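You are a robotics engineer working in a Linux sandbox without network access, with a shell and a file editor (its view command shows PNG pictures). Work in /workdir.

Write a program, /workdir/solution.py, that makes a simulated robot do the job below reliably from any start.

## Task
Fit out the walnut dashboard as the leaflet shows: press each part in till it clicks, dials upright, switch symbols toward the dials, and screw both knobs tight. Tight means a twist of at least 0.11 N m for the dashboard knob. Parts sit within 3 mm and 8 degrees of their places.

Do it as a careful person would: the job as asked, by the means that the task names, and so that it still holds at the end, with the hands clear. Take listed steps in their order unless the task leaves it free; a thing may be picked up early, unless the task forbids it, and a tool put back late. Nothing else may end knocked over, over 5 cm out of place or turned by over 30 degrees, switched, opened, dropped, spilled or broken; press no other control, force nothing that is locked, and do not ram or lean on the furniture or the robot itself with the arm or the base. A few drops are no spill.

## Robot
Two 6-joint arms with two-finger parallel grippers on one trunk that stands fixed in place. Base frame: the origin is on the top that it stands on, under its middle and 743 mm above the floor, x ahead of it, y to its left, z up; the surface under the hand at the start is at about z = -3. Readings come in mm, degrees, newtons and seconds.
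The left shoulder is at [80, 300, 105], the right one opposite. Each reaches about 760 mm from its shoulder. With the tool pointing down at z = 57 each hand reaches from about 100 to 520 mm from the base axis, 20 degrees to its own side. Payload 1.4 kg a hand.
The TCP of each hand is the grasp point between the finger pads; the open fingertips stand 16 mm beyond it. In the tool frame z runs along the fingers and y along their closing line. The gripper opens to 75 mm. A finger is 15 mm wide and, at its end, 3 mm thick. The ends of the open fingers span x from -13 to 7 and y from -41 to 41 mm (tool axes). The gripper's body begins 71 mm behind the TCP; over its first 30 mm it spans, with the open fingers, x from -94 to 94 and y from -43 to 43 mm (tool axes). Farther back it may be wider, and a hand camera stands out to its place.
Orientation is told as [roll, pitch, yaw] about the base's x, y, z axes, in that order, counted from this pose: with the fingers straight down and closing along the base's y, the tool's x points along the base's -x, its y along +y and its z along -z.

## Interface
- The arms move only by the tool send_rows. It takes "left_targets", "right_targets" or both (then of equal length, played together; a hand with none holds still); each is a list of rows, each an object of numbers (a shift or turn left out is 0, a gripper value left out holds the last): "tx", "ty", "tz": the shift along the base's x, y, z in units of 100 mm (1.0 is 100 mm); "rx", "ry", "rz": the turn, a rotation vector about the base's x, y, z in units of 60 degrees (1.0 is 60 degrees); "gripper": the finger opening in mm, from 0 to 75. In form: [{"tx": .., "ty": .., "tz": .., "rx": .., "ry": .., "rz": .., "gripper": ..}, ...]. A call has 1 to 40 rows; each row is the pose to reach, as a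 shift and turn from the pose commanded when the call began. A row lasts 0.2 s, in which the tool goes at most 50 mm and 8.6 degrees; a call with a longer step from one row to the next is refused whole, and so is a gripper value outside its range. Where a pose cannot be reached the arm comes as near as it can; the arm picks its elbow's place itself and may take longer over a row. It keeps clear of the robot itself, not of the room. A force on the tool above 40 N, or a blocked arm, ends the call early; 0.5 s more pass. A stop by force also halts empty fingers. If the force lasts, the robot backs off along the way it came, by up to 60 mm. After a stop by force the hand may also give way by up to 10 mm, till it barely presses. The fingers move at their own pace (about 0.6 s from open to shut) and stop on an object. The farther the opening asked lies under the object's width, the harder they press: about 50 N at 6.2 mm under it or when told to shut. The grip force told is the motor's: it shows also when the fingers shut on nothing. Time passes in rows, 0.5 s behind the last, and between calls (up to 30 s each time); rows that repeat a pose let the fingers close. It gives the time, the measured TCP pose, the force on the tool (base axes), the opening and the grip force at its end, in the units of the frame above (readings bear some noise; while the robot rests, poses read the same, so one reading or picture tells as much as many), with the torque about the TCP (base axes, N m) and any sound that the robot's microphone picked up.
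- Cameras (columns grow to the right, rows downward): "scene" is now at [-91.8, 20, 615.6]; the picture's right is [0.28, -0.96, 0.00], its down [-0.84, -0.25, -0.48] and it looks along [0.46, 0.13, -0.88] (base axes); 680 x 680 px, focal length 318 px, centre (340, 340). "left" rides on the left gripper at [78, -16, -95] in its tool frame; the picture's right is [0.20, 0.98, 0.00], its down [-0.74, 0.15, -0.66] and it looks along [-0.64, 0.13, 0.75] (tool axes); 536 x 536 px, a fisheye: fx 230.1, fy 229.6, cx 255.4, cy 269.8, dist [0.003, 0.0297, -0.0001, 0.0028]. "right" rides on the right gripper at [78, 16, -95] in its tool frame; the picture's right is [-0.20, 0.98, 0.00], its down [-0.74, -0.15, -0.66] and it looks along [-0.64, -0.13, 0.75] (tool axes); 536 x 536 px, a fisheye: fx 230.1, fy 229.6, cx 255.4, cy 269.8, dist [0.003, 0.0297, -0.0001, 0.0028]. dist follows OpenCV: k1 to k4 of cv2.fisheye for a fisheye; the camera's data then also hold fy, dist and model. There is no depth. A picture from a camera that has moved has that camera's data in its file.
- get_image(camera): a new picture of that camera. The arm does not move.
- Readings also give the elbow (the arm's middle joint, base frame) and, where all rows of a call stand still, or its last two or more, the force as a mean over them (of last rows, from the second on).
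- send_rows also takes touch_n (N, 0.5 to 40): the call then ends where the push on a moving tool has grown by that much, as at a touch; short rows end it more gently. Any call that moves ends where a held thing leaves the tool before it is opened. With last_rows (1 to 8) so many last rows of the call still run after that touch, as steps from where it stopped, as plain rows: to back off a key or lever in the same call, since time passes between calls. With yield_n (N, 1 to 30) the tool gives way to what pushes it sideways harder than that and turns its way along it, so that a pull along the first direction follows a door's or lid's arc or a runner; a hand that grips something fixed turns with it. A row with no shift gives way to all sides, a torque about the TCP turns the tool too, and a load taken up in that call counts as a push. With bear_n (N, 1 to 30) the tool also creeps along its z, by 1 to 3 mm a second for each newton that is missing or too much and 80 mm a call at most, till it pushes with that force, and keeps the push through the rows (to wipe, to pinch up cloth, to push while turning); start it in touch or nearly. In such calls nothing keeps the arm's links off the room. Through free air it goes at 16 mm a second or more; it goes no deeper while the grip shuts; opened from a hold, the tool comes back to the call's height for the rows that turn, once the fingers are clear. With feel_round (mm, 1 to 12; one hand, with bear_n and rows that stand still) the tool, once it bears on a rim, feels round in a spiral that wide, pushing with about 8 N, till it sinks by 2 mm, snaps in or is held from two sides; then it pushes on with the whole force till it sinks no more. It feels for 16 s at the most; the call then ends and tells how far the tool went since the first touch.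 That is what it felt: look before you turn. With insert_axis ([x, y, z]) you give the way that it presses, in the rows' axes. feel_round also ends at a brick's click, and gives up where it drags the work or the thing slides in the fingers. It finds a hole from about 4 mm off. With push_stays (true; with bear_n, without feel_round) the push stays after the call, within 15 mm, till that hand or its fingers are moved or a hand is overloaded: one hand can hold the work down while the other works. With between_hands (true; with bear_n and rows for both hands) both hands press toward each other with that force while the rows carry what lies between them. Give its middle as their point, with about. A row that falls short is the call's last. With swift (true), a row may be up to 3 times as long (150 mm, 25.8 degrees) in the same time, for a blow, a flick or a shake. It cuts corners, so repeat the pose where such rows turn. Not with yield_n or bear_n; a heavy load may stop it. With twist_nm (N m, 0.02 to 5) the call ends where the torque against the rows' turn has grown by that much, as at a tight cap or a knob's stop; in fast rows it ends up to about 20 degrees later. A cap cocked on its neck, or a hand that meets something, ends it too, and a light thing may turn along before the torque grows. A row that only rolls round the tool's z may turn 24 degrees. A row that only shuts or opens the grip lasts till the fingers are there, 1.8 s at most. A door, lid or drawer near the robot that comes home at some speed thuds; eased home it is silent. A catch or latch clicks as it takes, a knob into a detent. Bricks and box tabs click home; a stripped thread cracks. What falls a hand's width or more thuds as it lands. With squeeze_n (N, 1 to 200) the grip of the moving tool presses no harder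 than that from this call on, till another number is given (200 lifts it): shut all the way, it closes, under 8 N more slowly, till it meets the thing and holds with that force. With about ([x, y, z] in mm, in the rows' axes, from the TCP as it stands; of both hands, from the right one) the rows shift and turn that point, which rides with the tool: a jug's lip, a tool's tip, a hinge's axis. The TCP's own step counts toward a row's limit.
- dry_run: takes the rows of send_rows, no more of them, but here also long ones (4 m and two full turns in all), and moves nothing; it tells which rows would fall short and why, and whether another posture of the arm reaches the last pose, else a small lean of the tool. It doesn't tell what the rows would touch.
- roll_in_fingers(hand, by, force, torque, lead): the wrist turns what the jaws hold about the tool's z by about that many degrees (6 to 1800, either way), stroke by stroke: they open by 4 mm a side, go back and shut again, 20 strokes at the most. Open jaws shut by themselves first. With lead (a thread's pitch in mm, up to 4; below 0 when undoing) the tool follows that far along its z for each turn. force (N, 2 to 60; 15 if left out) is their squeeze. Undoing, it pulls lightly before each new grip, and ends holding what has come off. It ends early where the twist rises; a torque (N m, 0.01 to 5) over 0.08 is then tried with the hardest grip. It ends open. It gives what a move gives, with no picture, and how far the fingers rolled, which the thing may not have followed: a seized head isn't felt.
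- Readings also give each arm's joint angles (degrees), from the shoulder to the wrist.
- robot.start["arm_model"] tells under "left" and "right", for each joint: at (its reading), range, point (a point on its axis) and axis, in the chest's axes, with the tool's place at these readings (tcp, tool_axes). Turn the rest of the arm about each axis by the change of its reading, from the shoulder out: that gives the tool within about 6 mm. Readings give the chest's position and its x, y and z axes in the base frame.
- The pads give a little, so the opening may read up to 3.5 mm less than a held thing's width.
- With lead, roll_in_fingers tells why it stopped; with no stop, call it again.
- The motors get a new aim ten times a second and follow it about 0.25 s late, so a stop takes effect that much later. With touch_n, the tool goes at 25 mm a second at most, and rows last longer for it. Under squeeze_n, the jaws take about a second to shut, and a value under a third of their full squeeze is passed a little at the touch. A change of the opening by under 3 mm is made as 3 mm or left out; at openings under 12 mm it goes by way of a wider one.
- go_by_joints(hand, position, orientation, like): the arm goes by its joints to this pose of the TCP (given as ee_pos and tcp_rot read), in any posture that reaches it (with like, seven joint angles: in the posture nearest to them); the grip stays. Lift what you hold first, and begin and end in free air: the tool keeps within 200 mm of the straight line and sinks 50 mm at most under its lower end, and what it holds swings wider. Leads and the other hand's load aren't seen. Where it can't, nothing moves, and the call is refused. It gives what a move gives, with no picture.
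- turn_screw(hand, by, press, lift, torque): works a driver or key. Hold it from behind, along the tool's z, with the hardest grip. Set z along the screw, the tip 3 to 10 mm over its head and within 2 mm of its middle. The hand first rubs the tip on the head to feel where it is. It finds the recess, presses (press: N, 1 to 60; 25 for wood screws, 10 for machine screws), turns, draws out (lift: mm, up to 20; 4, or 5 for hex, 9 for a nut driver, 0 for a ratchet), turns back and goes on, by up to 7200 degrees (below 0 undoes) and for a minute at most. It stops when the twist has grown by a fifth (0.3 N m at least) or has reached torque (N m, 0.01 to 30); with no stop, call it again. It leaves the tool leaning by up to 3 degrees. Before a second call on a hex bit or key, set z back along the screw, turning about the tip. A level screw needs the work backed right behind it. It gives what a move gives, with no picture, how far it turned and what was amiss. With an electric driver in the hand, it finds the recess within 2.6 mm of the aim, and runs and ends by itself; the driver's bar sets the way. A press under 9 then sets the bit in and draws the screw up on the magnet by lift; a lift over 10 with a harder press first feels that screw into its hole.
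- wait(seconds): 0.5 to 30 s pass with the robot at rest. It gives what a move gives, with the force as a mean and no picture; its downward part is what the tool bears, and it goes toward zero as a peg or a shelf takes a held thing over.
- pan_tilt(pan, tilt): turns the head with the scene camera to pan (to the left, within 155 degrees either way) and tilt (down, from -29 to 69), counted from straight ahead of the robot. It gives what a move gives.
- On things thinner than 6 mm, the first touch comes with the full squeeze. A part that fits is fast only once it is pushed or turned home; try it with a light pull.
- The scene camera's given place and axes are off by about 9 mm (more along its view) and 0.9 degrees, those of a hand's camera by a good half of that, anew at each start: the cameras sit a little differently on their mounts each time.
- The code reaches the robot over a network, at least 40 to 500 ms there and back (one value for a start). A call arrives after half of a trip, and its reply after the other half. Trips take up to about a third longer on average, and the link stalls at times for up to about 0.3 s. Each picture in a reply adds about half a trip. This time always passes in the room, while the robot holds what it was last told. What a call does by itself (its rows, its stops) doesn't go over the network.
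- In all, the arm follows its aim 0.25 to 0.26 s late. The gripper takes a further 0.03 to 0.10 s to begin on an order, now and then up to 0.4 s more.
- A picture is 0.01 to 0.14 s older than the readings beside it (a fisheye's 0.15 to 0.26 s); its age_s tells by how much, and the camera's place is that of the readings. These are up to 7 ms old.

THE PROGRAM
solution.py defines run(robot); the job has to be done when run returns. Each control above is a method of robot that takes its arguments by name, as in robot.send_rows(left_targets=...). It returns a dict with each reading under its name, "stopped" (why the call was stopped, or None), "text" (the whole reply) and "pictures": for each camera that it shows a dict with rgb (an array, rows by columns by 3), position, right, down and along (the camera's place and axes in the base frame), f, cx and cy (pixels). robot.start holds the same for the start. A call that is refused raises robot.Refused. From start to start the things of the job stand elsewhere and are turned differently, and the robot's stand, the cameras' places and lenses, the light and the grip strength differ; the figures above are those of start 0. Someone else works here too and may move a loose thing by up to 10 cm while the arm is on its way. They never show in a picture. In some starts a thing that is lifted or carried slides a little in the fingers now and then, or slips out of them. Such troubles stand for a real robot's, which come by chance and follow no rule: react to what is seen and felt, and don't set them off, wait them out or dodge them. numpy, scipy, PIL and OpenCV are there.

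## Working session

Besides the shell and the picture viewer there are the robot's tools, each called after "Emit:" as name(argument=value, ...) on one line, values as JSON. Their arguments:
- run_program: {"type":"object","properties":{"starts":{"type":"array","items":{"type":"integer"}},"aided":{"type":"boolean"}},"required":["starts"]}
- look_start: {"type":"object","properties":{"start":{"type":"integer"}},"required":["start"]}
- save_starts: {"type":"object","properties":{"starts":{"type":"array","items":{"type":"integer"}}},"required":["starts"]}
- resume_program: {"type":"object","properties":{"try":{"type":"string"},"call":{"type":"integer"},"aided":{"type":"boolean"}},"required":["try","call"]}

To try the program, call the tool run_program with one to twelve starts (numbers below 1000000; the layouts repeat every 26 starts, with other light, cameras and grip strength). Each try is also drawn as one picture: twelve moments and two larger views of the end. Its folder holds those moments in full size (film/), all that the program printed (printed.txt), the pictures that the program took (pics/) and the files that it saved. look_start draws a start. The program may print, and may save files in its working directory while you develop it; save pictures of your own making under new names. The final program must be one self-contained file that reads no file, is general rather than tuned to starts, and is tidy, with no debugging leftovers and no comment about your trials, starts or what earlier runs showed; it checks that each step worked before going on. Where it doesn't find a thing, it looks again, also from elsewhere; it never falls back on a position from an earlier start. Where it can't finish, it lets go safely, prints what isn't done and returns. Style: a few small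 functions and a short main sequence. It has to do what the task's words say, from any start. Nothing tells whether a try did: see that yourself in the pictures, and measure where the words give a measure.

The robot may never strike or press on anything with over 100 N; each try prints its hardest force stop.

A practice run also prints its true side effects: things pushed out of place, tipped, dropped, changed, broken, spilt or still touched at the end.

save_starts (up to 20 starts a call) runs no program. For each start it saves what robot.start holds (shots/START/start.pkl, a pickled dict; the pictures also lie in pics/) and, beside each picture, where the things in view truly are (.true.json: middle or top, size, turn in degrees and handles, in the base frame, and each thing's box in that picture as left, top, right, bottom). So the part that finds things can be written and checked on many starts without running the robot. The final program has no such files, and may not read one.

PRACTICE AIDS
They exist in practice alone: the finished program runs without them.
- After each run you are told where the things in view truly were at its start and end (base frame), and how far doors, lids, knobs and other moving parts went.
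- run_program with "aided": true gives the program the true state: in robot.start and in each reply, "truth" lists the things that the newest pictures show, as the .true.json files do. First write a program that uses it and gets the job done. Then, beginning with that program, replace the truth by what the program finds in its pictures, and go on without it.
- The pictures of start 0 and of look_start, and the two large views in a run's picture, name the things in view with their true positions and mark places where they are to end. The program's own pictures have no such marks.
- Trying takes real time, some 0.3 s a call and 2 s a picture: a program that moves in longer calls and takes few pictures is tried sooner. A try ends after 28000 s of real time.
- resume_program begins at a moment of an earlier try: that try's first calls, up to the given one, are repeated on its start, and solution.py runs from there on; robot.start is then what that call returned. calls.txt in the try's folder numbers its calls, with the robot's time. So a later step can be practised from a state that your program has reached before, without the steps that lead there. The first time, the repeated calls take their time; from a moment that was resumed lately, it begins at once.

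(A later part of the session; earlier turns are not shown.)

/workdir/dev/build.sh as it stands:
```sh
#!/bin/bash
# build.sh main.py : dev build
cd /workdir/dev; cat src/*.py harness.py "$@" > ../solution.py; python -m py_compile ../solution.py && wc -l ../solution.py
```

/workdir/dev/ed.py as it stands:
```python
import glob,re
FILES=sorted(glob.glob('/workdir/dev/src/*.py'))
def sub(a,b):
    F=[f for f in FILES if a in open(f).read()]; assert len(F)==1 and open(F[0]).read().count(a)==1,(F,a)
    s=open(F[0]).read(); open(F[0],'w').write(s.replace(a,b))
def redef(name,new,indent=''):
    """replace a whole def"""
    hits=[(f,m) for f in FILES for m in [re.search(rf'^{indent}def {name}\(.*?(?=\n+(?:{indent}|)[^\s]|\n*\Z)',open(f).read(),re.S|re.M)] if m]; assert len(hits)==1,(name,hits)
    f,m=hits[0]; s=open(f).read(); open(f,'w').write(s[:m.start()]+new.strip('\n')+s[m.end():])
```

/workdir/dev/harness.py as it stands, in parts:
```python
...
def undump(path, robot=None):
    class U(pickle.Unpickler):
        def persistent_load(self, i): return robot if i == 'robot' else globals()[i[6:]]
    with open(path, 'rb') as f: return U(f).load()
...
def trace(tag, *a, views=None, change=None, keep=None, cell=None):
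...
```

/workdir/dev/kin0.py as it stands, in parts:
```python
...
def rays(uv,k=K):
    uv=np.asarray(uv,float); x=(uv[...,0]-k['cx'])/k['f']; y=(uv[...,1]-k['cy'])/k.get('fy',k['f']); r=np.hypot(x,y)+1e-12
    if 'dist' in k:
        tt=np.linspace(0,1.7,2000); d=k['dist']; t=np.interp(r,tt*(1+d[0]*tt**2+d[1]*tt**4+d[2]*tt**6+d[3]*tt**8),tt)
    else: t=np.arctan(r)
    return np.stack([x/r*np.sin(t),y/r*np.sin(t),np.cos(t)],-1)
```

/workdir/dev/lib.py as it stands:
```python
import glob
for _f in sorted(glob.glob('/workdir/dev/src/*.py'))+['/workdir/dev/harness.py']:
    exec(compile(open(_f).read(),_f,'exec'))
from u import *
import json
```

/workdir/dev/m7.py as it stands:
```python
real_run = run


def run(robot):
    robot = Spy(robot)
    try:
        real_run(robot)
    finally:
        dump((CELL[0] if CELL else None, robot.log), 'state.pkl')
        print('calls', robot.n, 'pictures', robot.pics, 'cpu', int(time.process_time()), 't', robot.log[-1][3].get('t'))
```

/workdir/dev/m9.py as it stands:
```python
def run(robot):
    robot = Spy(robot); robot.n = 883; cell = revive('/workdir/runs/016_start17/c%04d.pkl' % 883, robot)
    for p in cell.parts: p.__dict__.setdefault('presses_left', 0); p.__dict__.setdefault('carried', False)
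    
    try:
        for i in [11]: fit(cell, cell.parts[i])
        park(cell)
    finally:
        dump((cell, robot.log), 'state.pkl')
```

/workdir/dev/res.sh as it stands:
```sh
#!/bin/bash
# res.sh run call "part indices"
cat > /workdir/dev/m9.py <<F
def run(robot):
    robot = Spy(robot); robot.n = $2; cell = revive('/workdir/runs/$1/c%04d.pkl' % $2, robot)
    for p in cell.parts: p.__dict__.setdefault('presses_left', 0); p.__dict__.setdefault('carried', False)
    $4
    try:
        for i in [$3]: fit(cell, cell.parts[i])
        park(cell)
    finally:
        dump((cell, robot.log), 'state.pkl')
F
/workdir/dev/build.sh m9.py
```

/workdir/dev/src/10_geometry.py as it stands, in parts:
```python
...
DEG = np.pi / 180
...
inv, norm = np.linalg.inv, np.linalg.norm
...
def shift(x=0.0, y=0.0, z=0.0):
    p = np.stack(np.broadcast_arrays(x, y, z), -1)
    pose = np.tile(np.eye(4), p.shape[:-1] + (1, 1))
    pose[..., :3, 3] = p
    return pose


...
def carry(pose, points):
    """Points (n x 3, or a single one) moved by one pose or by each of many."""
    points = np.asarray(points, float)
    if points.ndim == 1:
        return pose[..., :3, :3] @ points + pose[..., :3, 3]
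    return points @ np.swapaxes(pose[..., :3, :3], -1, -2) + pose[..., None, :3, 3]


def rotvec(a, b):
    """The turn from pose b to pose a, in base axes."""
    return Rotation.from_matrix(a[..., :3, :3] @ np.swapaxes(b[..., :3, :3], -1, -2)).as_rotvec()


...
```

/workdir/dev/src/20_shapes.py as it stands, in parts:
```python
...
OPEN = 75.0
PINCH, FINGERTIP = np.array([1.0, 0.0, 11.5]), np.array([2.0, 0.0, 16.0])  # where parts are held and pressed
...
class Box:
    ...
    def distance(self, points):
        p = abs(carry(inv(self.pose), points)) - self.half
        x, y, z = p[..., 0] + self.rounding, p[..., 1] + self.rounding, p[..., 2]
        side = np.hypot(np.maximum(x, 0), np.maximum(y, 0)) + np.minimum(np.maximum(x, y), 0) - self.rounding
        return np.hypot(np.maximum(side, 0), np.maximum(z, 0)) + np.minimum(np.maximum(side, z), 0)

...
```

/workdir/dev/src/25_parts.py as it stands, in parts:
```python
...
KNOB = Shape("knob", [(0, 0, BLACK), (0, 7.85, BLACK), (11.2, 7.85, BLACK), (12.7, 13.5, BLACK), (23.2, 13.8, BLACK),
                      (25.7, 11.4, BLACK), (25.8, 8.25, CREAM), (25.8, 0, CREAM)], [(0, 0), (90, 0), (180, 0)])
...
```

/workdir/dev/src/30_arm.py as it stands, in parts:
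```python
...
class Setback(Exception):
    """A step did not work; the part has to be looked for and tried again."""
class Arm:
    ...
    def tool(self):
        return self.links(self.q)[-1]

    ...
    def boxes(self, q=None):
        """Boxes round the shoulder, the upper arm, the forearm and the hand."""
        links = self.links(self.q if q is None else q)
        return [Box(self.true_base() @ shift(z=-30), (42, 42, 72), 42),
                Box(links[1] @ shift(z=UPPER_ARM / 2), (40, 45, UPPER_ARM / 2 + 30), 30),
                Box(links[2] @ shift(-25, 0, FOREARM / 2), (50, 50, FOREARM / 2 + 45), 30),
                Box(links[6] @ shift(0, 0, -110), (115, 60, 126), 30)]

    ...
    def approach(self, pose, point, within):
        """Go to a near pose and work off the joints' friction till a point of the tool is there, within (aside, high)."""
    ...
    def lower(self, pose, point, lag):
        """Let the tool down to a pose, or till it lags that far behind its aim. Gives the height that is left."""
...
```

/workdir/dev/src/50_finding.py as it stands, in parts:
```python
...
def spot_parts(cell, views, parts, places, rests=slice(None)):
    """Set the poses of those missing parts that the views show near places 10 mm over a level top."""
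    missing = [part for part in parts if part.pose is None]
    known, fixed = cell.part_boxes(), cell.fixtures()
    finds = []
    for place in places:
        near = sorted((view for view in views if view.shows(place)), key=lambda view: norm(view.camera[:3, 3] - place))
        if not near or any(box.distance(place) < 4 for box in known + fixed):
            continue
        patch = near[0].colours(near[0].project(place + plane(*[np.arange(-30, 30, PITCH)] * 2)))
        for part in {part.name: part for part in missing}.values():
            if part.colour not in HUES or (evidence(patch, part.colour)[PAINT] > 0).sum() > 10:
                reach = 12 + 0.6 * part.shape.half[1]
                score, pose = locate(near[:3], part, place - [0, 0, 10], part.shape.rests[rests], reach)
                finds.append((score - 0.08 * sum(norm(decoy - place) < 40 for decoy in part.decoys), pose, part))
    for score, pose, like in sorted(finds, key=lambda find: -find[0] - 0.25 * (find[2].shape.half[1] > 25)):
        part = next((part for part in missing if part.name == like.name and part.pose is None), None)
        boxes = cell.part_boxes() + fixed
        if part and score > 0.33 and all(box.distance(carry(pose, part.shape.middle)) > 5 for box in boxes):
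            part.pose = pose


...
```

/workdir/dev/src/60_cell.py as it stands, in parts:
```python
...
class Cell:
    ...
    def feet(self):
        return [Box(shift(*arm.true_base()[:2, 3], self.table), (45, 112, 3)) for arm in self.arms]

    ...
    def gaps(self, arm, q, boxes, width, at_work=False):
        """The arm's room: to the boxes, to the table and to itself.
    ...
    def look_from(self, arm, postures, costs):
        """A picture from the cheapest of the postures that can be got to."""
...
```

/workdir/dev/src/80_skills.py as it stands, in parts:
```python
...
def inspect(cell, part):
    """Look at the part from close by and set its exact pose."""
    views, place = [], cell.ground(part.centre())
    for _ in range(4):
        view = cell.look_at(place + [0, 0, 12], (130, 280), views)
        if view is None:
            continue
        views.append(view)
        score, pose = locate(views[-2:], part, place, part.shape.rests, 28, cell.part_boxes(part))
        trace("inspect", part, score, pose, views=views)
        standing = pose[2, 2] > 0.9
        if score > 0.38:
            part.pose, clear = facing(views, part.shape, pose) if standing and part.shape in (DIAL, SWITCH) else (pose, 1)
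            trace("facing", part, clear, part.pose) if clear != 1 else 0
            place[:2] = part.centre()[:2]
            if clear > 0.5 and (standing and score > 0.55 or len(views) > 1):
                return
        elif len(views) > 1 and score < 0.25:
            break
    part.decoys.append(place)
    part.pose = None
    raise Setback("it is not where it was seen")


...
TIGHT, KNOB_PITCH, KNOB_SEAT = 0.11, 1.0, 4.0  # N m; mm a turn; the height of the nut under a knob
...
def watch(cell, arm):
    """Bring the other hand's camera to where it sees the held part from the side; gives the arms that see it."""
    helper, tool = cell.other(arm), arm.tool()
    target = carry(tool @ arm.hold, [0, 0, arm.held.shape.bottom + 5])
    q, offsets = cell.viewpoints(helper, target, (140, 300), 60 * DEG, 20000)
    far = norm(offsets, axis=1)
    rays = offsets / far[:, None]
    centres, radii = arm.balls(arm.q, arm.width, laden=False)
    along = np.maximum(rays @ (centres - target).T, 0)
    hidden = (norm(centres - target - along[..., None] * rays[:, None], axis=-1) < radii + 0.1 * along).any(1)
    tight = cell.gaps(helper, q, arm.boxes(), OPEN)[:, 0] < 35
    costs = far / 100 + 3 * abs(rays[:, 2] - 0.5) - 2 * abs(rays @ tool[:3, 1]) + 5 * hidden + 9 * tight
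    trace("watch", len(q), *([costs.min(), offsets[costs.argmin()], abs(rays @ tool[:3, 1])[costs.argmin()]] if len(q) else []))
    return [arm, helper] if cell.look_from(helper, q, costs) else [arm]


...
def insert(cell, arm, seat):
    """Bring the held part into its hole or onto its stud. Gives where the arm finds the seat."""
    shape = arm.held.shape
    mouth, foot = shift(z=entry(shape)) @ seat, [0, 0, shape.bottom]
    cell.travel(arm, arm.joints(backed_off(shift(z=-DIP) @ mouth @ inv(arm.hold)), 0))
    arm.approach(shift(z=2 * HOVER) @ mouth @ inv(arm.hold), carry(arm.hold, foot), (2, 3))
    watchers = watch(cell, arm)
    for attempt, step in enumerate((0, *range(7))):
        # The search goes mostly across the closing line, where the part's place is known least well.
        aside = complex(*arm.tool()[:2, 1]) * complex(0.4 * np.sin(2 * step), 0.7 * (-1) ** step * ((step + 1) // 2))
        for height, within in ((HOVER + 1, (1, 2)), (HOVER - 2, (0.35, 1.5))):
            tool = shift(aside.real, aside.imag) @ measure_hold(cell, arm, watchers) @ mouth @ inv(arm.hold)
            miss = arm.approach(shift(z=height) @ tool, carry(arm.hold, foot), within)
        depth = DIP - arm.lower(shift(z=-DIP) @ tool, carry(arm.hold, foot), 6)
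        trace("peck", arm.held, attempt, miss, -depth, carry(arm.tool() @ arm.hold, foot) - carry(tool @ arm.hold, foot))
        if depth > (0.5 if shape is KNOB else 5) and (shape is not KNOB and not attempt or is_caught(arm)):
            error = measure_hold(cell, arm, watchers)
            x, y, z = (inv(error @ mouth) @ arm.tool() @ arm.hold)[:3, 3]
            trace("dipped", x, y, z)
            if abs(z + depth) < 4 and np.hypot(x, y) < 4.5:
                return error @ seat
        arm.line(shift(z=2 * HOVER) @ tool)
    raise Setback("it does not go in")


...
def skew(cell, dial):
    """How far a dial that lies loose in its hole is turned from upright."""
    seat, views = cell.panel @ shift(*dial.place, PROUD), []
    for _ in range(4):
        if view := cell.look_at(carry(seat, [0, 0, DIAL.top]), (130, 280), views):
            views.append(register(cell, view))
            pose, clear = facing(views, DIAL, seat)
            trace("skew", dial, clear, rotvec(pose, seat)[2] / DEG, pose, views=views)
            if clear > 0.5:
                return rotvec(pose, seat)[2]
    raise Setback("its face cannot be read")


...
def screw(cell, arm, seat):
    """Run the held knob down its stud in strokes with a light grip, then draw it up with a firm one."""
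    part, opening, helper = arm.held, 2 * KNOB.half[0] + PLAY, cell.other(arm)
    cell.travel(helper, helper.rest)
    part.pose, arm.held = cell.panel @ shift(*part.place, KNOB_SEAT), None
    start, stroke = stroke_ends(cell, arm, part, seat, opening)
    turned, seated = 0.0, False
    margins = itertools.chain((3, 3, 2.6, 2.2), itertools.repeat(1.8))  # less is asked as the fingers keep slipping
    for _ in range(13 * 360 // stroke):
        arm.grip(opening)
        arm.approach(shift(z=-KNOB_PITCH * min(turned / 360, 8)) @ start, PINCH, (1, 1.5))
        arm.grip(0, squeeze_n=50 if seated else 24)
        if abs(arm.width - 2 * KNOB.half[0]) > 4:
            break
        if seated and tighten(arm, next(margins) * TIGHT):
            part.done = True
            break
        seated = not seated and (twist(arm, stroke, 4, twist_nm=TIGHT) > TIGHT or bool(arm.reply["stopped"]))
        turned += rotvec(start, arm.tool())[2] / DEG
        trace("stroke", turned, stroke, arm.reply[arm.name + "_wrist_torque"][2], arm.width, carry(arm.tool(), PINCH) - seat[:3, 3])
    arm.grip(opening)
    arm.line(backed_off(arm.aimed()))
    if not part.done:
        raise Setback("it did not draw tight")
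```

```bash
cd /workdir/dev; python - <<'E'
from ed import *
sub("""                return rotvec(pose, seat)[2]
    raise Setback("its face cannot be read")
""","""                return rotvec(pose, seat)[2]
    return 0.0
""")
sub('''"""How far a dial that lies loose in its hole is turned from upright."""''','''"""How far a dial that lies loose in its hole is seen to be turned from upright."""''')
sub("""    for _ in range(4):
        angle = skew(cell, dial)
        if abs(angle) < 3 * DEG:""","""    for allowed in (3, 3, 4, 6):
        angle = skew(cell, dial)
        if abs(angle) < allowed * DEG:""")
E
awk '$1>=1560 && $1<=1790' ../runs/022_start31/trace.txt | grep -v -E "register|stroke" | cut -c1-170
```

```text
1560 hold black knob 0.94 [287.3 143.9 95.6] tilt 0 moved [0.3 0.1 -0.3] [-0. 0.1 0. ]
1572 peck black knob 0 [0.3 -0.5 -2.1] 1.77 [-0.8 -0.6 1.8]
1575 hold black knob 0.95 [287.7 146.6 105.4] tilt 1 moved [0.1 -0. -0.2] [-0. -0. 0.]
1578 hold black knob 0.95 [287.1 145.4 95.4] tilt 0 moved [0.3 0. -0.3] [-0. 0.1 0. ]
1589 peck black knob 1 [-0.2 -0.2 0.2] -0.14 [-0.1 -0.5 2.2]
1592 hold black knob 0.96 [287.9 145.9 105.2] tilt 1 moved [-0.2 -0. 0.2] [-0. 0. 0.]
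1595 hold black knob 0.94 [288. 145.7 97.1] tilt 0 moved [0.1 0. -0.1] [-0. -0. 0.]
1600 peck black knob 2 [-0.2 0.3 1.2] 1.51 [-0.8 -1.3 1.5]
1603 hold black knob 0.95 [288.2 146.3 103.2] tilt 0 moved [-0.1 -0. 0.1] [-0. -0. 0.]
1607 hold black knob 0.95 [287.5 144.1 95.2] tilt 0 moved [-0.1 -0. 0.1] [-0. 0.1 0. ]
1614 peck black knob 3 [0.3 -0. -0.3] -3.11 [0.1 -0.4 -0.3]
1617 caught black knob 5.83
1619 hold black knob 0.96 [285.2 146.4 92.8] tilt 0 moved [0.2 -0. -0.1] [-0. 0.9 0. ]
1619 dipped 3.00 0.63 1.84
1622 hold black knob 0.95 [284.7 145.5 104.4] tilt 0 moved [0. -0. -0.] [-0. -0.2 0. ]
1626 hold black knob 0.94 [287.9 146.5 96. ] tilt 0 moved [0.1 0. -0.1] [-0. 0.1 0. ]
1637 peck black knob 4 [-0.5 0.3 -0. ] 1.77 [0.3 0.1 2.1]
1640 hold black knob 0.91 [289.8 146.6 104.2] tilt 0 moved [-0.2 -0.1 0.1] [-0. -0.3 0. ]
1646 hold black knob 0.94 [286.4 144. 97.5] tilt 0 moved [0.1 0. 0. ] [-0. 0.3 0. ]
1658 peck black knob 5 [0.1 -0.1 1.6] -3.39 [0.8 0.6 -3.2]
1661 caught black knob 3.13
1663 hold black knob 0.89 [286.9 144.7 91.9] tilt 1 moved [0.1 0. -0.2] [-0. 1.2 0. ]
1663 dipped 0.42 0.63 0.87
1666 hold black knob 0.89 [287.1 145.3 104.7] tilt 1 moved [-0.2 -0. 0.1] [-0. 0.1 0. ]
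1671 hold black knob 0.85 [288.3 146.1 97.3] tilt 1 moved [0.2 0.1 -0.2] [-0. 0.2 0. ]
1682 peck black knob 6 [-0.5 -0.6 0.8] 2.05 [-0.7 -1.7 2.2]
1685 hold black knob 0.84 [289.5 146.7 104.6] tilt 1 moved [-0. -0. -0.1] [0. -0.3 -0. ]
1691 hold black knob 0.87 [286.1 144.1 95.3] tilt 0 moved [0. 0. 0.2] [0. 0.1 0. ]
1703 peck black knob 7 [-0. -1. 1.7] -3.27 [1.4 1.6 -3.1]
1706 caught black knob 2.24
1708 hold black knob 0.83 [287.2 144.1 90.9] tilt 0 moved [0.1 -0. -0.1] [-0. 1.5 0. ]
1708 dipped -0.09 0.72 -0.15
```

```bash
cd /workdir/dev; awk '$1>=1115 && $1<=1300' ../runs/022_start42/trace.txt | grep -v -E "register|stroke" | cut -c1-200; cat t57.py; cat show.py
```

```text
1120 ! send_rows None heard: snap
1120 press green switch right 0.46 1 [0.6 0.2 -0.8] 19.59 [-1.8 -0.9 17.6]
1121 ==== yellow switch
1123 inspect yellow switch 0.65 [139.9 -258. 12.6] tilt 84
1125 inspect yellow switch 0.50 [139.5 -258.3 12.6] tilt 84
1125 pinch yellow switch 4.70 right
1128 before yellow switch 0.05 [139.4 -258.6 12.6] tilt 84 moved [-0. -0.3 0. ] [-0. 0. -0.]
1130 before yellow switch 0.78 [139.3 -258.6 12.6] tilt 84 moved [-0.2 -0.3 -0. ] [-0. 0. -0.]
1134 grip yellow switch [-0.6 0. 0.8] 28.20 73.00
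1143 put yellow switch -0.06 [-0.3 -0. 0.2]
1148 inspect yellow switch 0.72 [111.3 11.9 12.6] tilt 84
1150 inspect yellow switch 0.70 [111.2 11.5 12.6] tilt 84
1150 plan yellow switch right 4.17 33.60 44 -39 [129.9 -602.2 19.4] tilt 0
1154 before yellow switch 0.59 [111.6 14. 11.4] tilt 84 moved [0.5 2.6 -1.2] [0. -0. 0.1]
1157 before yellow switch 0.67 [111.8 14.2 11.5] tilt 84 moved [0.7 2.7 -1.2] [-0. -0. 0.1]
1162 grip yellow switch [0.3 0. 0.2] 33.30 33.60
1172 put yellow switch -2.57 [-1. -1.5 -2.4]
1176 inspect yellow switch 0.75 [129.5 -602.5 19.4] tilt 0
1176 facing yellow switch 3.02 [129.5 -602.5 19.4] tilt 0
1176 plan yellow switch right 0.52 33.60 -3 -3 [256.1 -275.3 66.4] tilt 0
1179 before yellow switch 0.96 [129.4 -603. 19.3] tilt 0 moved [-0.1 -0.5 -0.1] [0. 0. -0.]
1181 before yellow switch 0.96 [129.5 -603.4 19.3] tilt 0 moved [-0. -0.9 -0.1] [0. 0. -0.]
1189 grip yellow switch [-1. -0.3 0.6] 33.00 33.60
1192 watch 13 7.60 [67.2 216.5 171.2] 0.28
1196 hold yellow switch 0.73 [255.7 -274.8 101.8] tilt 1 moved [-0.3 0.4 -0.1] [-0.1 -0.7 0. ]
1199 hold yellow switch 0.75 [255.9 -272.8 101.1] tilt 20 moved [1.7 -0.2 -2.8] [0. -20. 0.]
1208 peck yellow switch 0 [-0. 0. 0.7] 1.46 [-0.5 -0.9 1.8]
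1211 hold yellow switch 0.91 [257.1 -278.2 96.1] tilt 20 moved [-0.2 0.2 2.9] [-0. 20.1 0. ]
1215 hold yellow switch 0.83 [255.8 -274.1 102.3] tilt 20 moved [1.2 -0.3 -2.7] [0. -20.1 0. ]
1226 peck yellow switch 1 [0.6 -0.8 1.7] 0.93 [-0.5 0.7 1.3]
1229 hold yellow switch 0.90 [256.6 -277.5 96.5] tilt 20 moved [-0.2 0.3 2.9] [-0. 20.1 0. ]
1232 hold yellow switch 0.74 [255.3 -277. 98.2] tilt 6 moved [0.2 0. -0. ] [-0. 5.7 -0. ]
1244 peck yellow switch 2 [0.4 0.4 0.3] -0.78 [-0.2 0.5 -0.6]
1247 hold yellow switch 0.77 [255.4 -273.7 100. ] tilt 4 moved [-0.4 0. 0.2] [-0. -3.6 -0. ]
1250 hold yellow switch 0.79 [256.8 -277.3 97. ] tilt 5 moved [-0.1 0.2 0.7] [-0.1 4.9 0.1]
1259 peck yellow switch 3 [-0.3 -0.1 0.7] -2.08 [-0.8 -0.2 -1.9]
1262 hold yellow switch 0.70 [256.4 -275.5 100.9] tilt 5 moved [-0. -0.1 -0.3] [-0.1 -5. 0. ]
1265 hold yellow switch 0.62 [256.6 -274.1 100.6] tilt 4 moved [1. -0.2 -1.6] [-0. -3.4 0. ]
1276 peck yellow switch 4 [0.2 -0.2 1.4] -8.40 [-0.1 -0.8 -4.4]
1277 ! send_rows None right hand out of reach, approached as far as the arm can: row 1 (row 1: the arm would meet the other arm; short by 6.0 mm and 0.0 degrees)
1279 caught yellow switch 1.66
1281 hold yellow switch 0.95 [256.2 -273.9 85.3] tilt 1 moved [-0.4 -0.2 0.3] [0. -2.2 -0. ]
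1281 dipped -1.19 0.11 -6.10
1282 ! send_rows None right hand out of reach, approached as far as the arm can: row 1 (row 1: the arm would meet the other arm; short by 3.0 mm and 0.0 degrees)
1282 sink yellow switch 16 15 14.00
1294 ! send_rows None heard: snap
1294 press yellow switch right 0.46 1 [0.4 0.1 -0.8] 19.99 [-3.1 -0.6 18.1]
1295 ==== chrome lighter
1297 inspect chrome lighter 0.51 [236.3 -488. 13.6] tilt 83
1299 inspect chrome lighter 0.60 [236.7 -482.9 13.6] tilt 83
1299 plan chrome lighter right 3.97 26.60 39 -43 [215.2 -507.7 21.8] tilt 0
from data import *
run,name,lo,hi,arm=sys.argv[1],sys.argv[2],int(sys.argv[3]),int(sys.argv[4]),int(sys.argv[5])
cell,log=undump(f'/workdir/runs/{run}/state.pkl'); a=cell.arms[arm]; c=cell_of(run,lo); B=c.part_boxes()
for n,nm,k,r in log:
    if not lo<=n<=hi: continue
    if nm!='get_image': a.note(r)
    else: continue
    for t in r.get('truth') or []:
        if name in t['name']:
            T=a.tool(); cs,rs=a.balls(a.q,a.width,False); g=np.array([b.distance(cs)-rs for b in B+c.screens()[:1]]); i,j=np.unravel_index(g.argmin(),g.shape)
            print(n,t['centre'],t['tilt'],t['foot_top_z'],'pinch',carry(T,PINCH).round(1),'lean',lean(T),'F',a.force,'gap',g.min().round(1),i,j,(a.q/DEG).round())
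# show.py run:lo-hi[:tags[:shapes]] ...
from data import *
o=[];lab=[]
for spec in sys.argv[1:]:
    s=spec.split(':')+['']*3; lo,hi=(list(map(int,s[1].split('-')))*2)[:2] if s[1] else (0,1e9)
    for r in records(s[0],lo,hi,s[2] and s[2].split(',')):
        if r.pose is None or (s[3] and r.shape.name not in s[3]): continue
        for v in (r.views if r.tag=='hold' else r.views[-1:]): o.append((v,r.shape,r.pose)); lab.append(f'{s[0][9:]}:{r.n} {r.tag}')
sheet([draw(*x,200 if len(o)>18 else 300) for x in o[:63]],9 if len(o)>18 else 6,labels=lab)
```

```bash
cd /workdir/dev; python show.py 022_start42:1196-1281:hold 2>&1 | tail -3; grep -h dipped -B3 ../runs/022_*/trace.txt ../runs/016_*/trace.txt | grep -A1 "hold black knob" | grep dipped | tr '\n' ';'; python t57.py 022_start31 knob 1590 1710 0 2>&1 | grep -v "^.*\[.* [0-9]\.[0-9]*\] " | cut -c1-150 | head -60
```

```text
1619 dipped 3.00 0.63 1.84;1663 dipped 0.42 0.63 0.87;1708 dipped -0.09 0.72 -0.15;1949 dipped 0.29 -0.01 -2.62;1294 dipped -0.33 0.08 -2.83;1789 dipped -0.02 -0.00 -2.66;1527 dipped 0.13 0.24 -2.42;1687 dipped -0.32 0.32 -2.35;1353 dipped -0.13 -0.38 -3.35;1509 dipped -0.10 -0.20 -2.65;1399 dipped 0.08 0.63 -1.61;1554 dipped 0.23 -0.53 -2.79;1312 dipped -0.06 -0.20 -2.81;1491 dipped -0.15 -0.04 -2.66;1238 dipped 0.37 -0.11 -2.54;1407 dipped 0.13 -0.25 -2.51;1295 dipped 0.16 0.00 -2.56;1460 dipped -0.04 -0.08 -2.42;1306 dipped -0.06 0.09 -2.57;1483 dipped -0.42 0.66 -2.06;1505 dipped -0.20 0.55 -2.54;1666 dipped 0.00 0.18 -2.46;1823 dipped -0.12 0.15 -2.50;1985 dipped -0.02 0.09 -2.31;1286 dipped -0.15 0.10 -2.40;1458 dipped 0.58 -0.31 -2.60;1631 dipped 0.17 -0.28 -3.16;1828 dipped 0.12 -0.27 -3.01;1597 [290.0, 144.0, 93.0] 0 [80.0, 106.0] pinch [238.7 291.4 190.3] lean 38 F [-0.1  0.9 -0.2] gap 145.1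 18 15 [ 17. -40. 116.  76.  34.  67.]
1608 [289.0, 142.0, 94.0] 1 [81.0, 107.0] pinch [238.7 291.4 190.3] lean 38 F [0.3 0.3 1. ] gap 145.1 18 15 [ 17. -40. 116.  76.  34.  67.]
1611 [290.0, 142.0, 88.0] 0 [75.0, 101.0] pinch [238.7 291.4 190.3] lean 38 F [-0.2  0.6  0. ] gap 145.1 18 15 [ 17. -40. 116.  76.  34.  67.]
1614 [289.0, 142.0, 90.0] 1 [77.0, 104.0] pinch [238.7 291.4 190.3] lean 38 F [ 0.2  0.8 -0.1] gap 145.1 18 15 [ 17. -40. 116.  76.  34.  67.]
1617 [287.0, 144.0, 93.0] 1 [79.0, 106.0] pinch [238.7 291.4 190.3] lean 38 F [-0.6  0.9 -0.2] gap 145.1 18 15 [ 17. -40. 116.  76.  34.  67.]
1620 [287.0, 143.0, 104.0] 0 [91.0, 117.0] pinch [238.7 291.4 190.3] lean 38 F [-0.1 -0.4 -0.2] gap 145.1 18 15 [ 17. -40. 116.  76.  34.  67.]
1623 [290.0, 145.0, 96.0] 0 [83.0, 109.0] pinch [238.7 291.4 190.3] lean 38 F [ 0.3  1.2 -0.4] gap 145.1 18 15 [ 17. -40. 116.  76.  34.  67.]
1633 [292.0, 143.0, 94.0] 1 [81.0, 107.0] pinch [238.7 291.4 190.3] lean 38 F [0.5 1.3 0. ] gap 145.1 18 15 [ 17. -40. 116.  76.  34.  67.]
1636 [292.0, 144.0, 93.0] 2 [79.0, 106.0] pinch [238.7 291.4 190.3] lean 38 F [-0.3 -0.8 -0.2] gap 145.1 18 15 [ 17. -40. 116.  76.  34.  67.]
1638 [292.0, 144.0, 104.0] 1 [91.0, 117.0] pinch [238.7 291.4 190.3] lean 38 F [ 0.1  0.7 -0.1] gap 145.1 18 15 [ 17. -40. 116.  76.  34.  67.]
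1642 [289.0, 141.0, 93.0] 0 [80.0, 106.0] pinch [238.7 291.4 190.3] lean 38 F [ 0.5  0.1 -0.2] gap 145.1 18 15 [ 17. -40. 116.  76.  34.  67.]
1647 [288.0, 141.0, 94.0] 1 [81.0, 107.0] pinch [238.7 291.4 190.3] lean 38 F [-0.3  0.9  1. ] gap 145.1 18 15 [ 17. -40. 116.  76.  34.  67.]
1648 [288.0, 142.0, 93.0] 1 [80.0, 107.0] pinch [238.7 291.4 190.3] lean 38 F [0.  0.2 0. ] gap 145.1 18 15 [ 17. -40. 116.  76.  34.  67.]
1649 [288.0, 142.0, 93.0] 1 [80.0, 107.0] pinch [238.7 291.4 190.3] lean 38 F [-0.5  0.3 -0.3] gap 145.1 18 15 [ 17. -40. 116.  76.  34.  67.]
1653 [288.0, 142.0, 92.0] 1 [79.0, 106.0] pinch [238.7 291.4 190.3] lean 38 F [ 0.5 -0.2 -1.1] gap 145.1 18 15 [ 17. -40. 116.  76.  34.  67.]
1654 [289.0, 142.0, 92.0] 1 [79.0, 105.0] pinch [238.6 291.3 190.3] lean 38 F [ 0.7 -0.1  0. ] gap 145.1 18 15 [ 17. -40. 116.  76.  34.  67.]
1658 [290.0, 142.0, 88.0] 0 [75.0, 101.0] pinch [238.6 291.3 190.3] lean 38 F [ 0.3  0.2 -0.3] gap 145.1 18 15 [ 17. -40. 116.  76.  34.  67.]
1674 [292.0, 144.0, 95.0] 1 [82.0, 109.0] pinch [238.6 291.3 190.3] lean 38 F [0.1 0.2 0. ] gap 145.1 18 15 [ 17. -40. 116.  76.  34.  67.]
1677 [292.0, 145.0, 93.0] 1 [79.0, 106.0] pinch [238.6 291.3 190.3] lean 38 F [ 0.2  0.9 -0.7] gap 145.1 18 15 [ 17. -40. 116.  76.  34.  67.]
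1687 [289.0, 141.0, 93.0] 0 [80.0, 106.0] pinch [238.6 291.3 190.3] lean 38 F [0.  0.9 0. ] gap 145.1 18 15 [ 17. -40. 116.  76.  34.  67.]
1692 [288.0, 142.0, 96.0] 1 [83.0, 109.0] pinch [238.6 291.3 190.3] lean 38 F [ 0.1  1.  -0.1] gap 145.1 18 15 [ 17. -40. 116.  76.  34.  67.]
1695 [289.0, 142.0, 99.0] 1 [85.0, 112.0] pinch [238.6 291.3 190.3] lean 38 F [ 0.4 -0.5  1. ] gap 145.1 18 15 [ 17. -40. 116.  76.  34.  67.]
1704 [290.0, 142.0, 89.0] 1 [76.0, 102.0] pinch [238.6 291.3 190.3] lean 38 F [-0.4  0.2  1. ] gap 145.1 18 15 [ 17. -40. 116.  76.  34.  67.]
1706 [289.0, 142.0, 90.0] 0 [77.0, 103.0] pinch [238.6 291.3 190.3] lean 38 F [ 0.  -0.3 -0.6] gap 145.1 18 15 [ 17. -40. 116.  76.  34.  67.]
1709 [289.0, 142.0, 90.0] 0 [77.0, 103.0] pinch [267.8 399.6 221.1] lean 42 F [-0.3 -1.1 -0.7] gap 229.2 18 45 [ 25. -35. 110.  60.   1.   0.]
```

View /workdir/v/a.png

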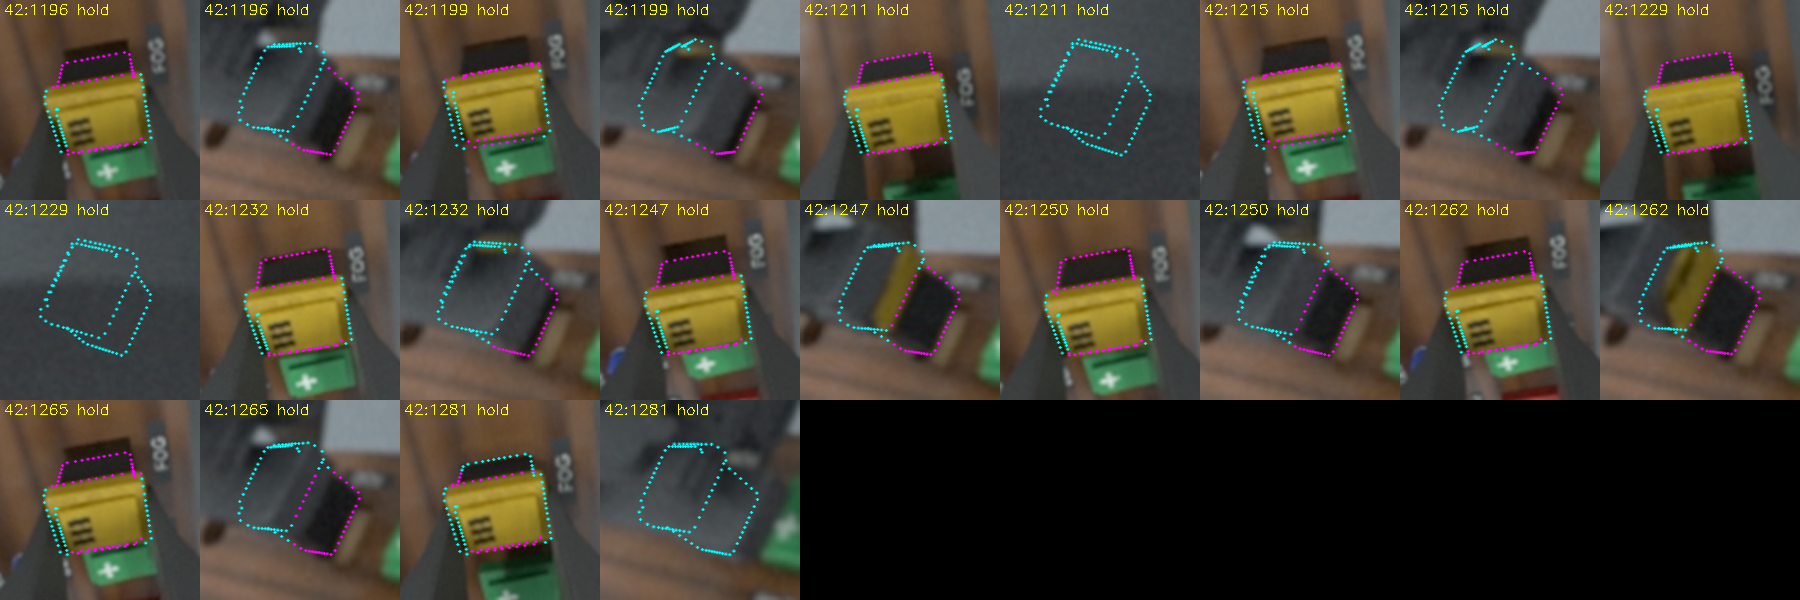

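```bash
cd /workdir/dev; python - <<'E'
import glob,re
num=lambda s:[float(x) for x in re.findall(r'-?\d+\.?\d*',s)]
tot=0
for d in sorted(glob.glob('/workdir/runs/0[12][62]_*')):
    try: L=open(d+'/trace.txt').read().splitlines()
    except: continue
    for i,l in enumerate(L):
        if ' watch ' in l:
            tot+=1
            v=num(l)
            if len(v)<3 or v[2]>3:
                P=[]
                for m in L[i+1:]:
                    if ' watch ' in m: break
                    if ' peck ' in m: P.append(m)
                print(d[14:],l,len(P),P and ' '.join(P[0].split()[2:4]))
print(tot)
E
```

```text
016_start17 666 watch 4 10.25 [-122.2 -214.6 150. ] 0.85 1 blue lamp
016_start23 1425 watch 0 2 yellow switch
016_start23 1607 watch 0 1 black knob
016_start23 1805 watch 5 6.30 [-221.2 107. 150.8] 0.82 1 black knob
022_start34 1378 watch 6 10.34 [-213.2 132.9 127.2] 0.81 1 yellow switch
022_start36 1276 watch 1 11.41 [21.6 226.7 140.3] 0.17 1 chrome lighter
022_start42 1192 watch 13 7.60 [67.2 216.5 171.2] 0.28 5 yellow switch
246
```

```bash
cd /workdir/dev; python - <<'E'
from ed import *
sub("""    tight = cell.gaps(helper, q, arm.boxes(), OPEN)[:, 0] < 35
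    costs = far / 100 + 3 * abs(rays[:, 2] - 0.5) - 2 * abs(rays @ tool[:3, 1]) + 5 * hidden + 9 * tight
    trace("watch", len(q), *([costs.min(), offsets[costs.argmin()], abs(rays @ tool[:3, 1])[costs.argmin()]] if len(q) else []))
    return [arm, helper] if cell.look_from(helper, q, costs) else [arm]
""","""    good = ~hidden & (cell.gaps(helper, q, arm.boxes(), OPEN)[:, 0] > 35)
    costs = far / 100 + 3 * abs(rays[:, 2] - 0.5) - 2 * abs(rays @ tool[:3, 1])
    trace("watch", good.sum(), costs[good].min(initial=99))
    return [arm, helper] if cell.look_from(helper, q[good], costs[good]) else [arm]
""")
sub("""            if abs(z + depth) < 4 and np.hypot(x, y) < 4.5:
""","""            if (z < 1.5 and np.hypot(x, y) < 1.5) if shape is KNOB else (z < -3.5 and np.hypot(x, y) < 4.5):
""")
sub("""    part.pose, arm.held = cell.panel @ shift(*part.place, KNOB_SEAT), None
""","""    arm.lower(shift(z=-6) @ arm.tool(), PINCH, 4)
    part.pose, arm.held = cell.panel @ shift(*part.place, KNOB_SEAT), None
""")
sub("""                finds.append((score - 0.08 * sum(norm(decoy - place) < 40 for decoy in part.decoys), pose, part))
""","""                doubts = [norm(decoy - place) < 40 for decoy in part.decoys] + [foot.distance(place) < 8 for foot in cell.feet()]
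                finds.append((score - 0.08 * sum(doubts), pose, part))
""")
E
ls ../runs/022_start31/c*.pkl ../runs/022_start42/c*.pkl | tr '\n' ' '; grep ==== ../runs/022_start31/trace.txt | head -5
```

```text
../runs/022_start31/c0070.pkl ../runs/022_start31/c0155.pkl ../runs/022_start31/c0212.pkl ../runs/022_start31/c0261.pkl ../runs/022_start31/c0336.pkl ../runs/022_start31/c0388.pkl ../runs/022_start31/c0462.pkl ../runs/022_start31/c0636.pkl ../runs/022_start31/c0910.pkl ../runs/022_start31/c0982.pkl ../runs/022_start31/c1064.pkl ../runs/022_start31/c1166.pkl ../runs/022_start31/c1265.pkl ../runs/022_start31/c1364.pkl ../runs/022_start31/c1464.pkl ../runs/022_start31/c1541.pkl ../runs/022_start31/c1911.pkl ../runs/022_start42/c0076.pkl ../runs/022_start42/c0155.pkl ../runs/022_start42/c0213.pkl ../runs/022_start42/c0327.pkl ../runs/022_start42/c0383.pkl ../runs/022_start42/c0436.pkl ../runs/022_start42/c0514.pkl ../runs/022_start42/c0597.pkl ../runs/022_start42/c0667.pkl ../runs/022_start42/c0771.pkl ../runs/022_start42/c0863.pkl ../runs/022_start42/c0929.pkl ../runs/022_start42/c1055.pkl ../runs/022_start42/c1121.pkl ../runs/022_start42/c1295.pkl ../runs/022_start42/c1361.pkl ../runs/022_start42/c1519.pkl 70 ==== yellow dial
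155 ==== blue dial
212 ==== green dial
261 ==== red dial
336 ==== black vent
```

```bash
cd /workdir/dev; ./res.sh 022_start31 70 "0,1,2,3" "real = plan; ERR = {'yellow': 7, 'blue': -12, 'green': 5, 'red': -6}; globals()['plan'] = lambda c, p, w=None: (lambda m: m._replace(goal=m.goal @ turn(Z, ERR[p.colour] * DEG)) if m and m.home else m)(real(c, p, w))"
```

```text
1772 ../solution.py
```

Emit:
resume_program(try="022_start31", call=70, aided=true)

```text
start 31: the program ran to its end; ended at 825 s after 326 calls; force stops 0; side effects: none; picture: runs/023_start31/film.png
truly, at the start (base frame, mm): oil dial gauge middle [130.0, 42.0, 15.0], turned 60.0 degrees; water dial gauge middle [283.0, 306.0, 15.0], turned 33.0 degrees; fuel dial gauge middle [417.0, 265.0, 15.0], turned 86.0 degrees; amps dial gauge middle [472.0, 15.0, 15.0], turned 79.0 degrees; air vent middle [182.0, 211.0, 15.0], turned 103.0 degrees; air vent middle [342.0, 406.0, 15.0], turned 40.0 degrees; lights switch middle [287.0, -432.0, 4.0], turned -22.0 degrees; wipers switch middle [175.0, -331.0, 4.0], turned -69.0 degrees; hazard switch middle [313.0, -543.0, 4.0], turned 175.0 degrees; fan switch middle [567.0, -343.0, 4.0], turned -154.0 degrees; fog switch middle [122.0, -449.0, 4.0], turned -75.0 degrees; green warning lamp middle [565.0, -416.0, 2.0], turned -125.0 degrees; red warning lamp middle [392.0, -584.0, 2.0], turned 93.0 degrees; blue warning lamp middle [447.0, -575.0, 2.0], turned -172.0 degrees; cigar lighter middle [138.0, -530.0, 5.0], turned -34.0 degrees; dashboard knob middle [178.0, -430.0, 6.0], turned -95.0 degrees
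truly, at the end (base frame, mm): oil dial gauge middle [382.0, 50.0, 53.0], turned -92.0 degrees; water dial gauge middle [377.0, -26.0, 53.0], turned -93.0 degrees; fuel dial gauge middle [372.0, -102.0, 53.0], turned -92.0 degrees; amps dial gauge middle [368.0, -177.0, 53.0], turned -93.0 degrees; air vent middle [182.0, 211.0, 15.0], turned 103.0 degrees; air vent middle [342.0, 406.0, 15.0], turned 40.0 degrees; lights switch middle [287.0, -432.0, 4.0], turned -22.0 degrees; wipers switch middle [175.0, -331.0, 4.0], turned -69.0 degrees; hazard switch middle [313.0, -543.0, 4.0], turned 175.0 degrees; fan switch middle [567.0, -343.0, 4.0], turned -154.0 degrees; fog switch middle [122.0, -449.0, 4.0], turned -75.0 degrees; green warning lamp middle [565.0, -416.0, 2.0], turned -125.0 degrees; red warning lamp middle [392.0, -584.0, 2.0], turned 93.0 degrees; blue warning lamp middle [447.0, -575.0, 2.0], turned -172.0 degrees; cigar lighter middle [138.0, -530.0, 5.0], turned -34.0 degrees; dashboard knob middle [178.0, -430.0, 6.0], turned -95.0 degrees
```

```bash
cd /workdir/dev; grep -E "skew|press|SETB|!|sink" ../runs/023_start31/trace.txt | cut -c1-150; python - <<'E'
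from data import *
cell,log=undump('/workdir/runs/023_start31/state.pkl'); print(np.arctan2(*cell.panel[1::-1,0])/DEG)
N=[int(l.split()[0]) for l in open('/workdir/runs/023_start31/trace.txt') if ' skew ' in l]
for n,nm,k,r in log:
    if n in N: print(n,[(t['name'][:5],t['centre'][2],t['yaw']) for t in r['truth'] if 'dial' in t['name'] and t['centre'][2]>40])
E
python show.py 023_start31::skew
```

```text
141 sink yellow dial 21 21 -0.39
146 skew yellow dial 1.19 7.29 [381.1 53.8 54.4] tilt 0
156 skew yellow dial 1.19 1.07 [381.1 53.8 54.4] tilt 0
165 ! send_rows None heard: snap
165 press yellow dial left 1 [0.2 0.8 1.4] 36.79 [-2.6 1.8 15.3]
207 sink blue dial 20 20 0.56
212 skew blue dial 1.19 -10.98 [377.3 -22.1 54.4] tilt 0
224 skew blue dial 1.20 -0.96 [377.3 -22.1 54.4] tilt 0
239 ! send_rows None heard: snap
239 press blue dial right 1 [-0.5 -0.3 -0.2] 38.76 [-1.2 -0.4 15.7]
283 sink green dial 21 21 -0.50
288 skew green dial 1.20 5.22 [373.4 -98. 54.4] tilt 0
299 skew green dial 1.19 1.26 [373.4 -98. 54.4] tilt 0
307 ! send_rows None heard: snap
307 press green dial right 1 [-0.2 -0.9 -0.5] 32.67 [-0.8 -1.2 15.7]
370 sink red dial 22 22 0.89
375 skew red dial 1.19 -5.74 [369.5 -173.9 54.4] tilt 0
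385 skew red dial 1.19 -0.27 [369.5 -173.9 54.4] tilt 0
394 ! send_rows None heard: snap
394 press red dial right 1 [-0.1 -0.7 -1. ] 26.60 [-1.3 -0.8 14.9]
-92.914380356311
146 [('oil d', 54.0, -86.0)]
156 [('oil d', 54.0, -92.0)]
212 [('oil d', 53.0, -92.0), ('water', 54.0, -104.0)]
224 [('oil d', 53.0, -92.0), ('water', 54.0, -94.0)]
288 [('oil d', 53.0, -92.0), ('water', 53.0, -93.0), ('fuel ', 54.0, -87.0)]
299 [('oil d', 53.0, -92.0), ('water', 53.0, -93.0), ('fuel ', 54.0, -92.0)]
375 [('oil d', 53.0, -92.0), ('water', 53.0, -93.0), ('fuel ', 53.0, -92.0), ('amps ', 54.0, -99.0)]
385 [('oil d', 53.0, -92.0), ('water', 53.0, -93.0), ('fuel ', 53.0, -92.0), ('amps ', 54.0, -93.0)]
```

View /workdir/v/a.png

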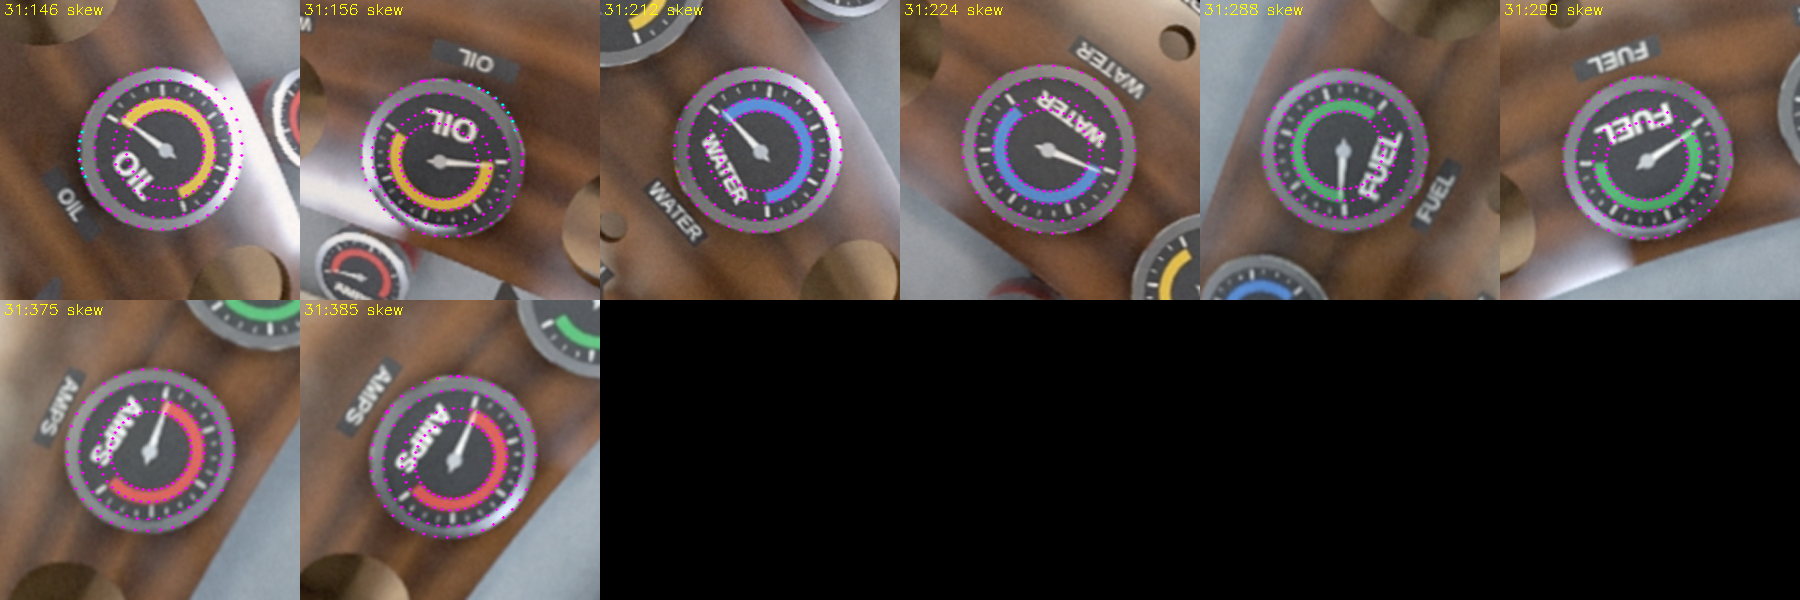

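```bash
cd /workdir/dev; python - <<'E'
from ed import *
sub("""            miss = arm.approach(shift(z=height) @ tool, carry(arm.hold, foot), within)
""","""            if tool[2, 2] > -0.4:
                raise Setback("it has turned in the fingers")
            miss = arm.approach(shift(z=height) @ tool, carry(arm.hold, foot), within)
""")
E
./build.sh m7.py
```

```text
1775 ../solution.py
```

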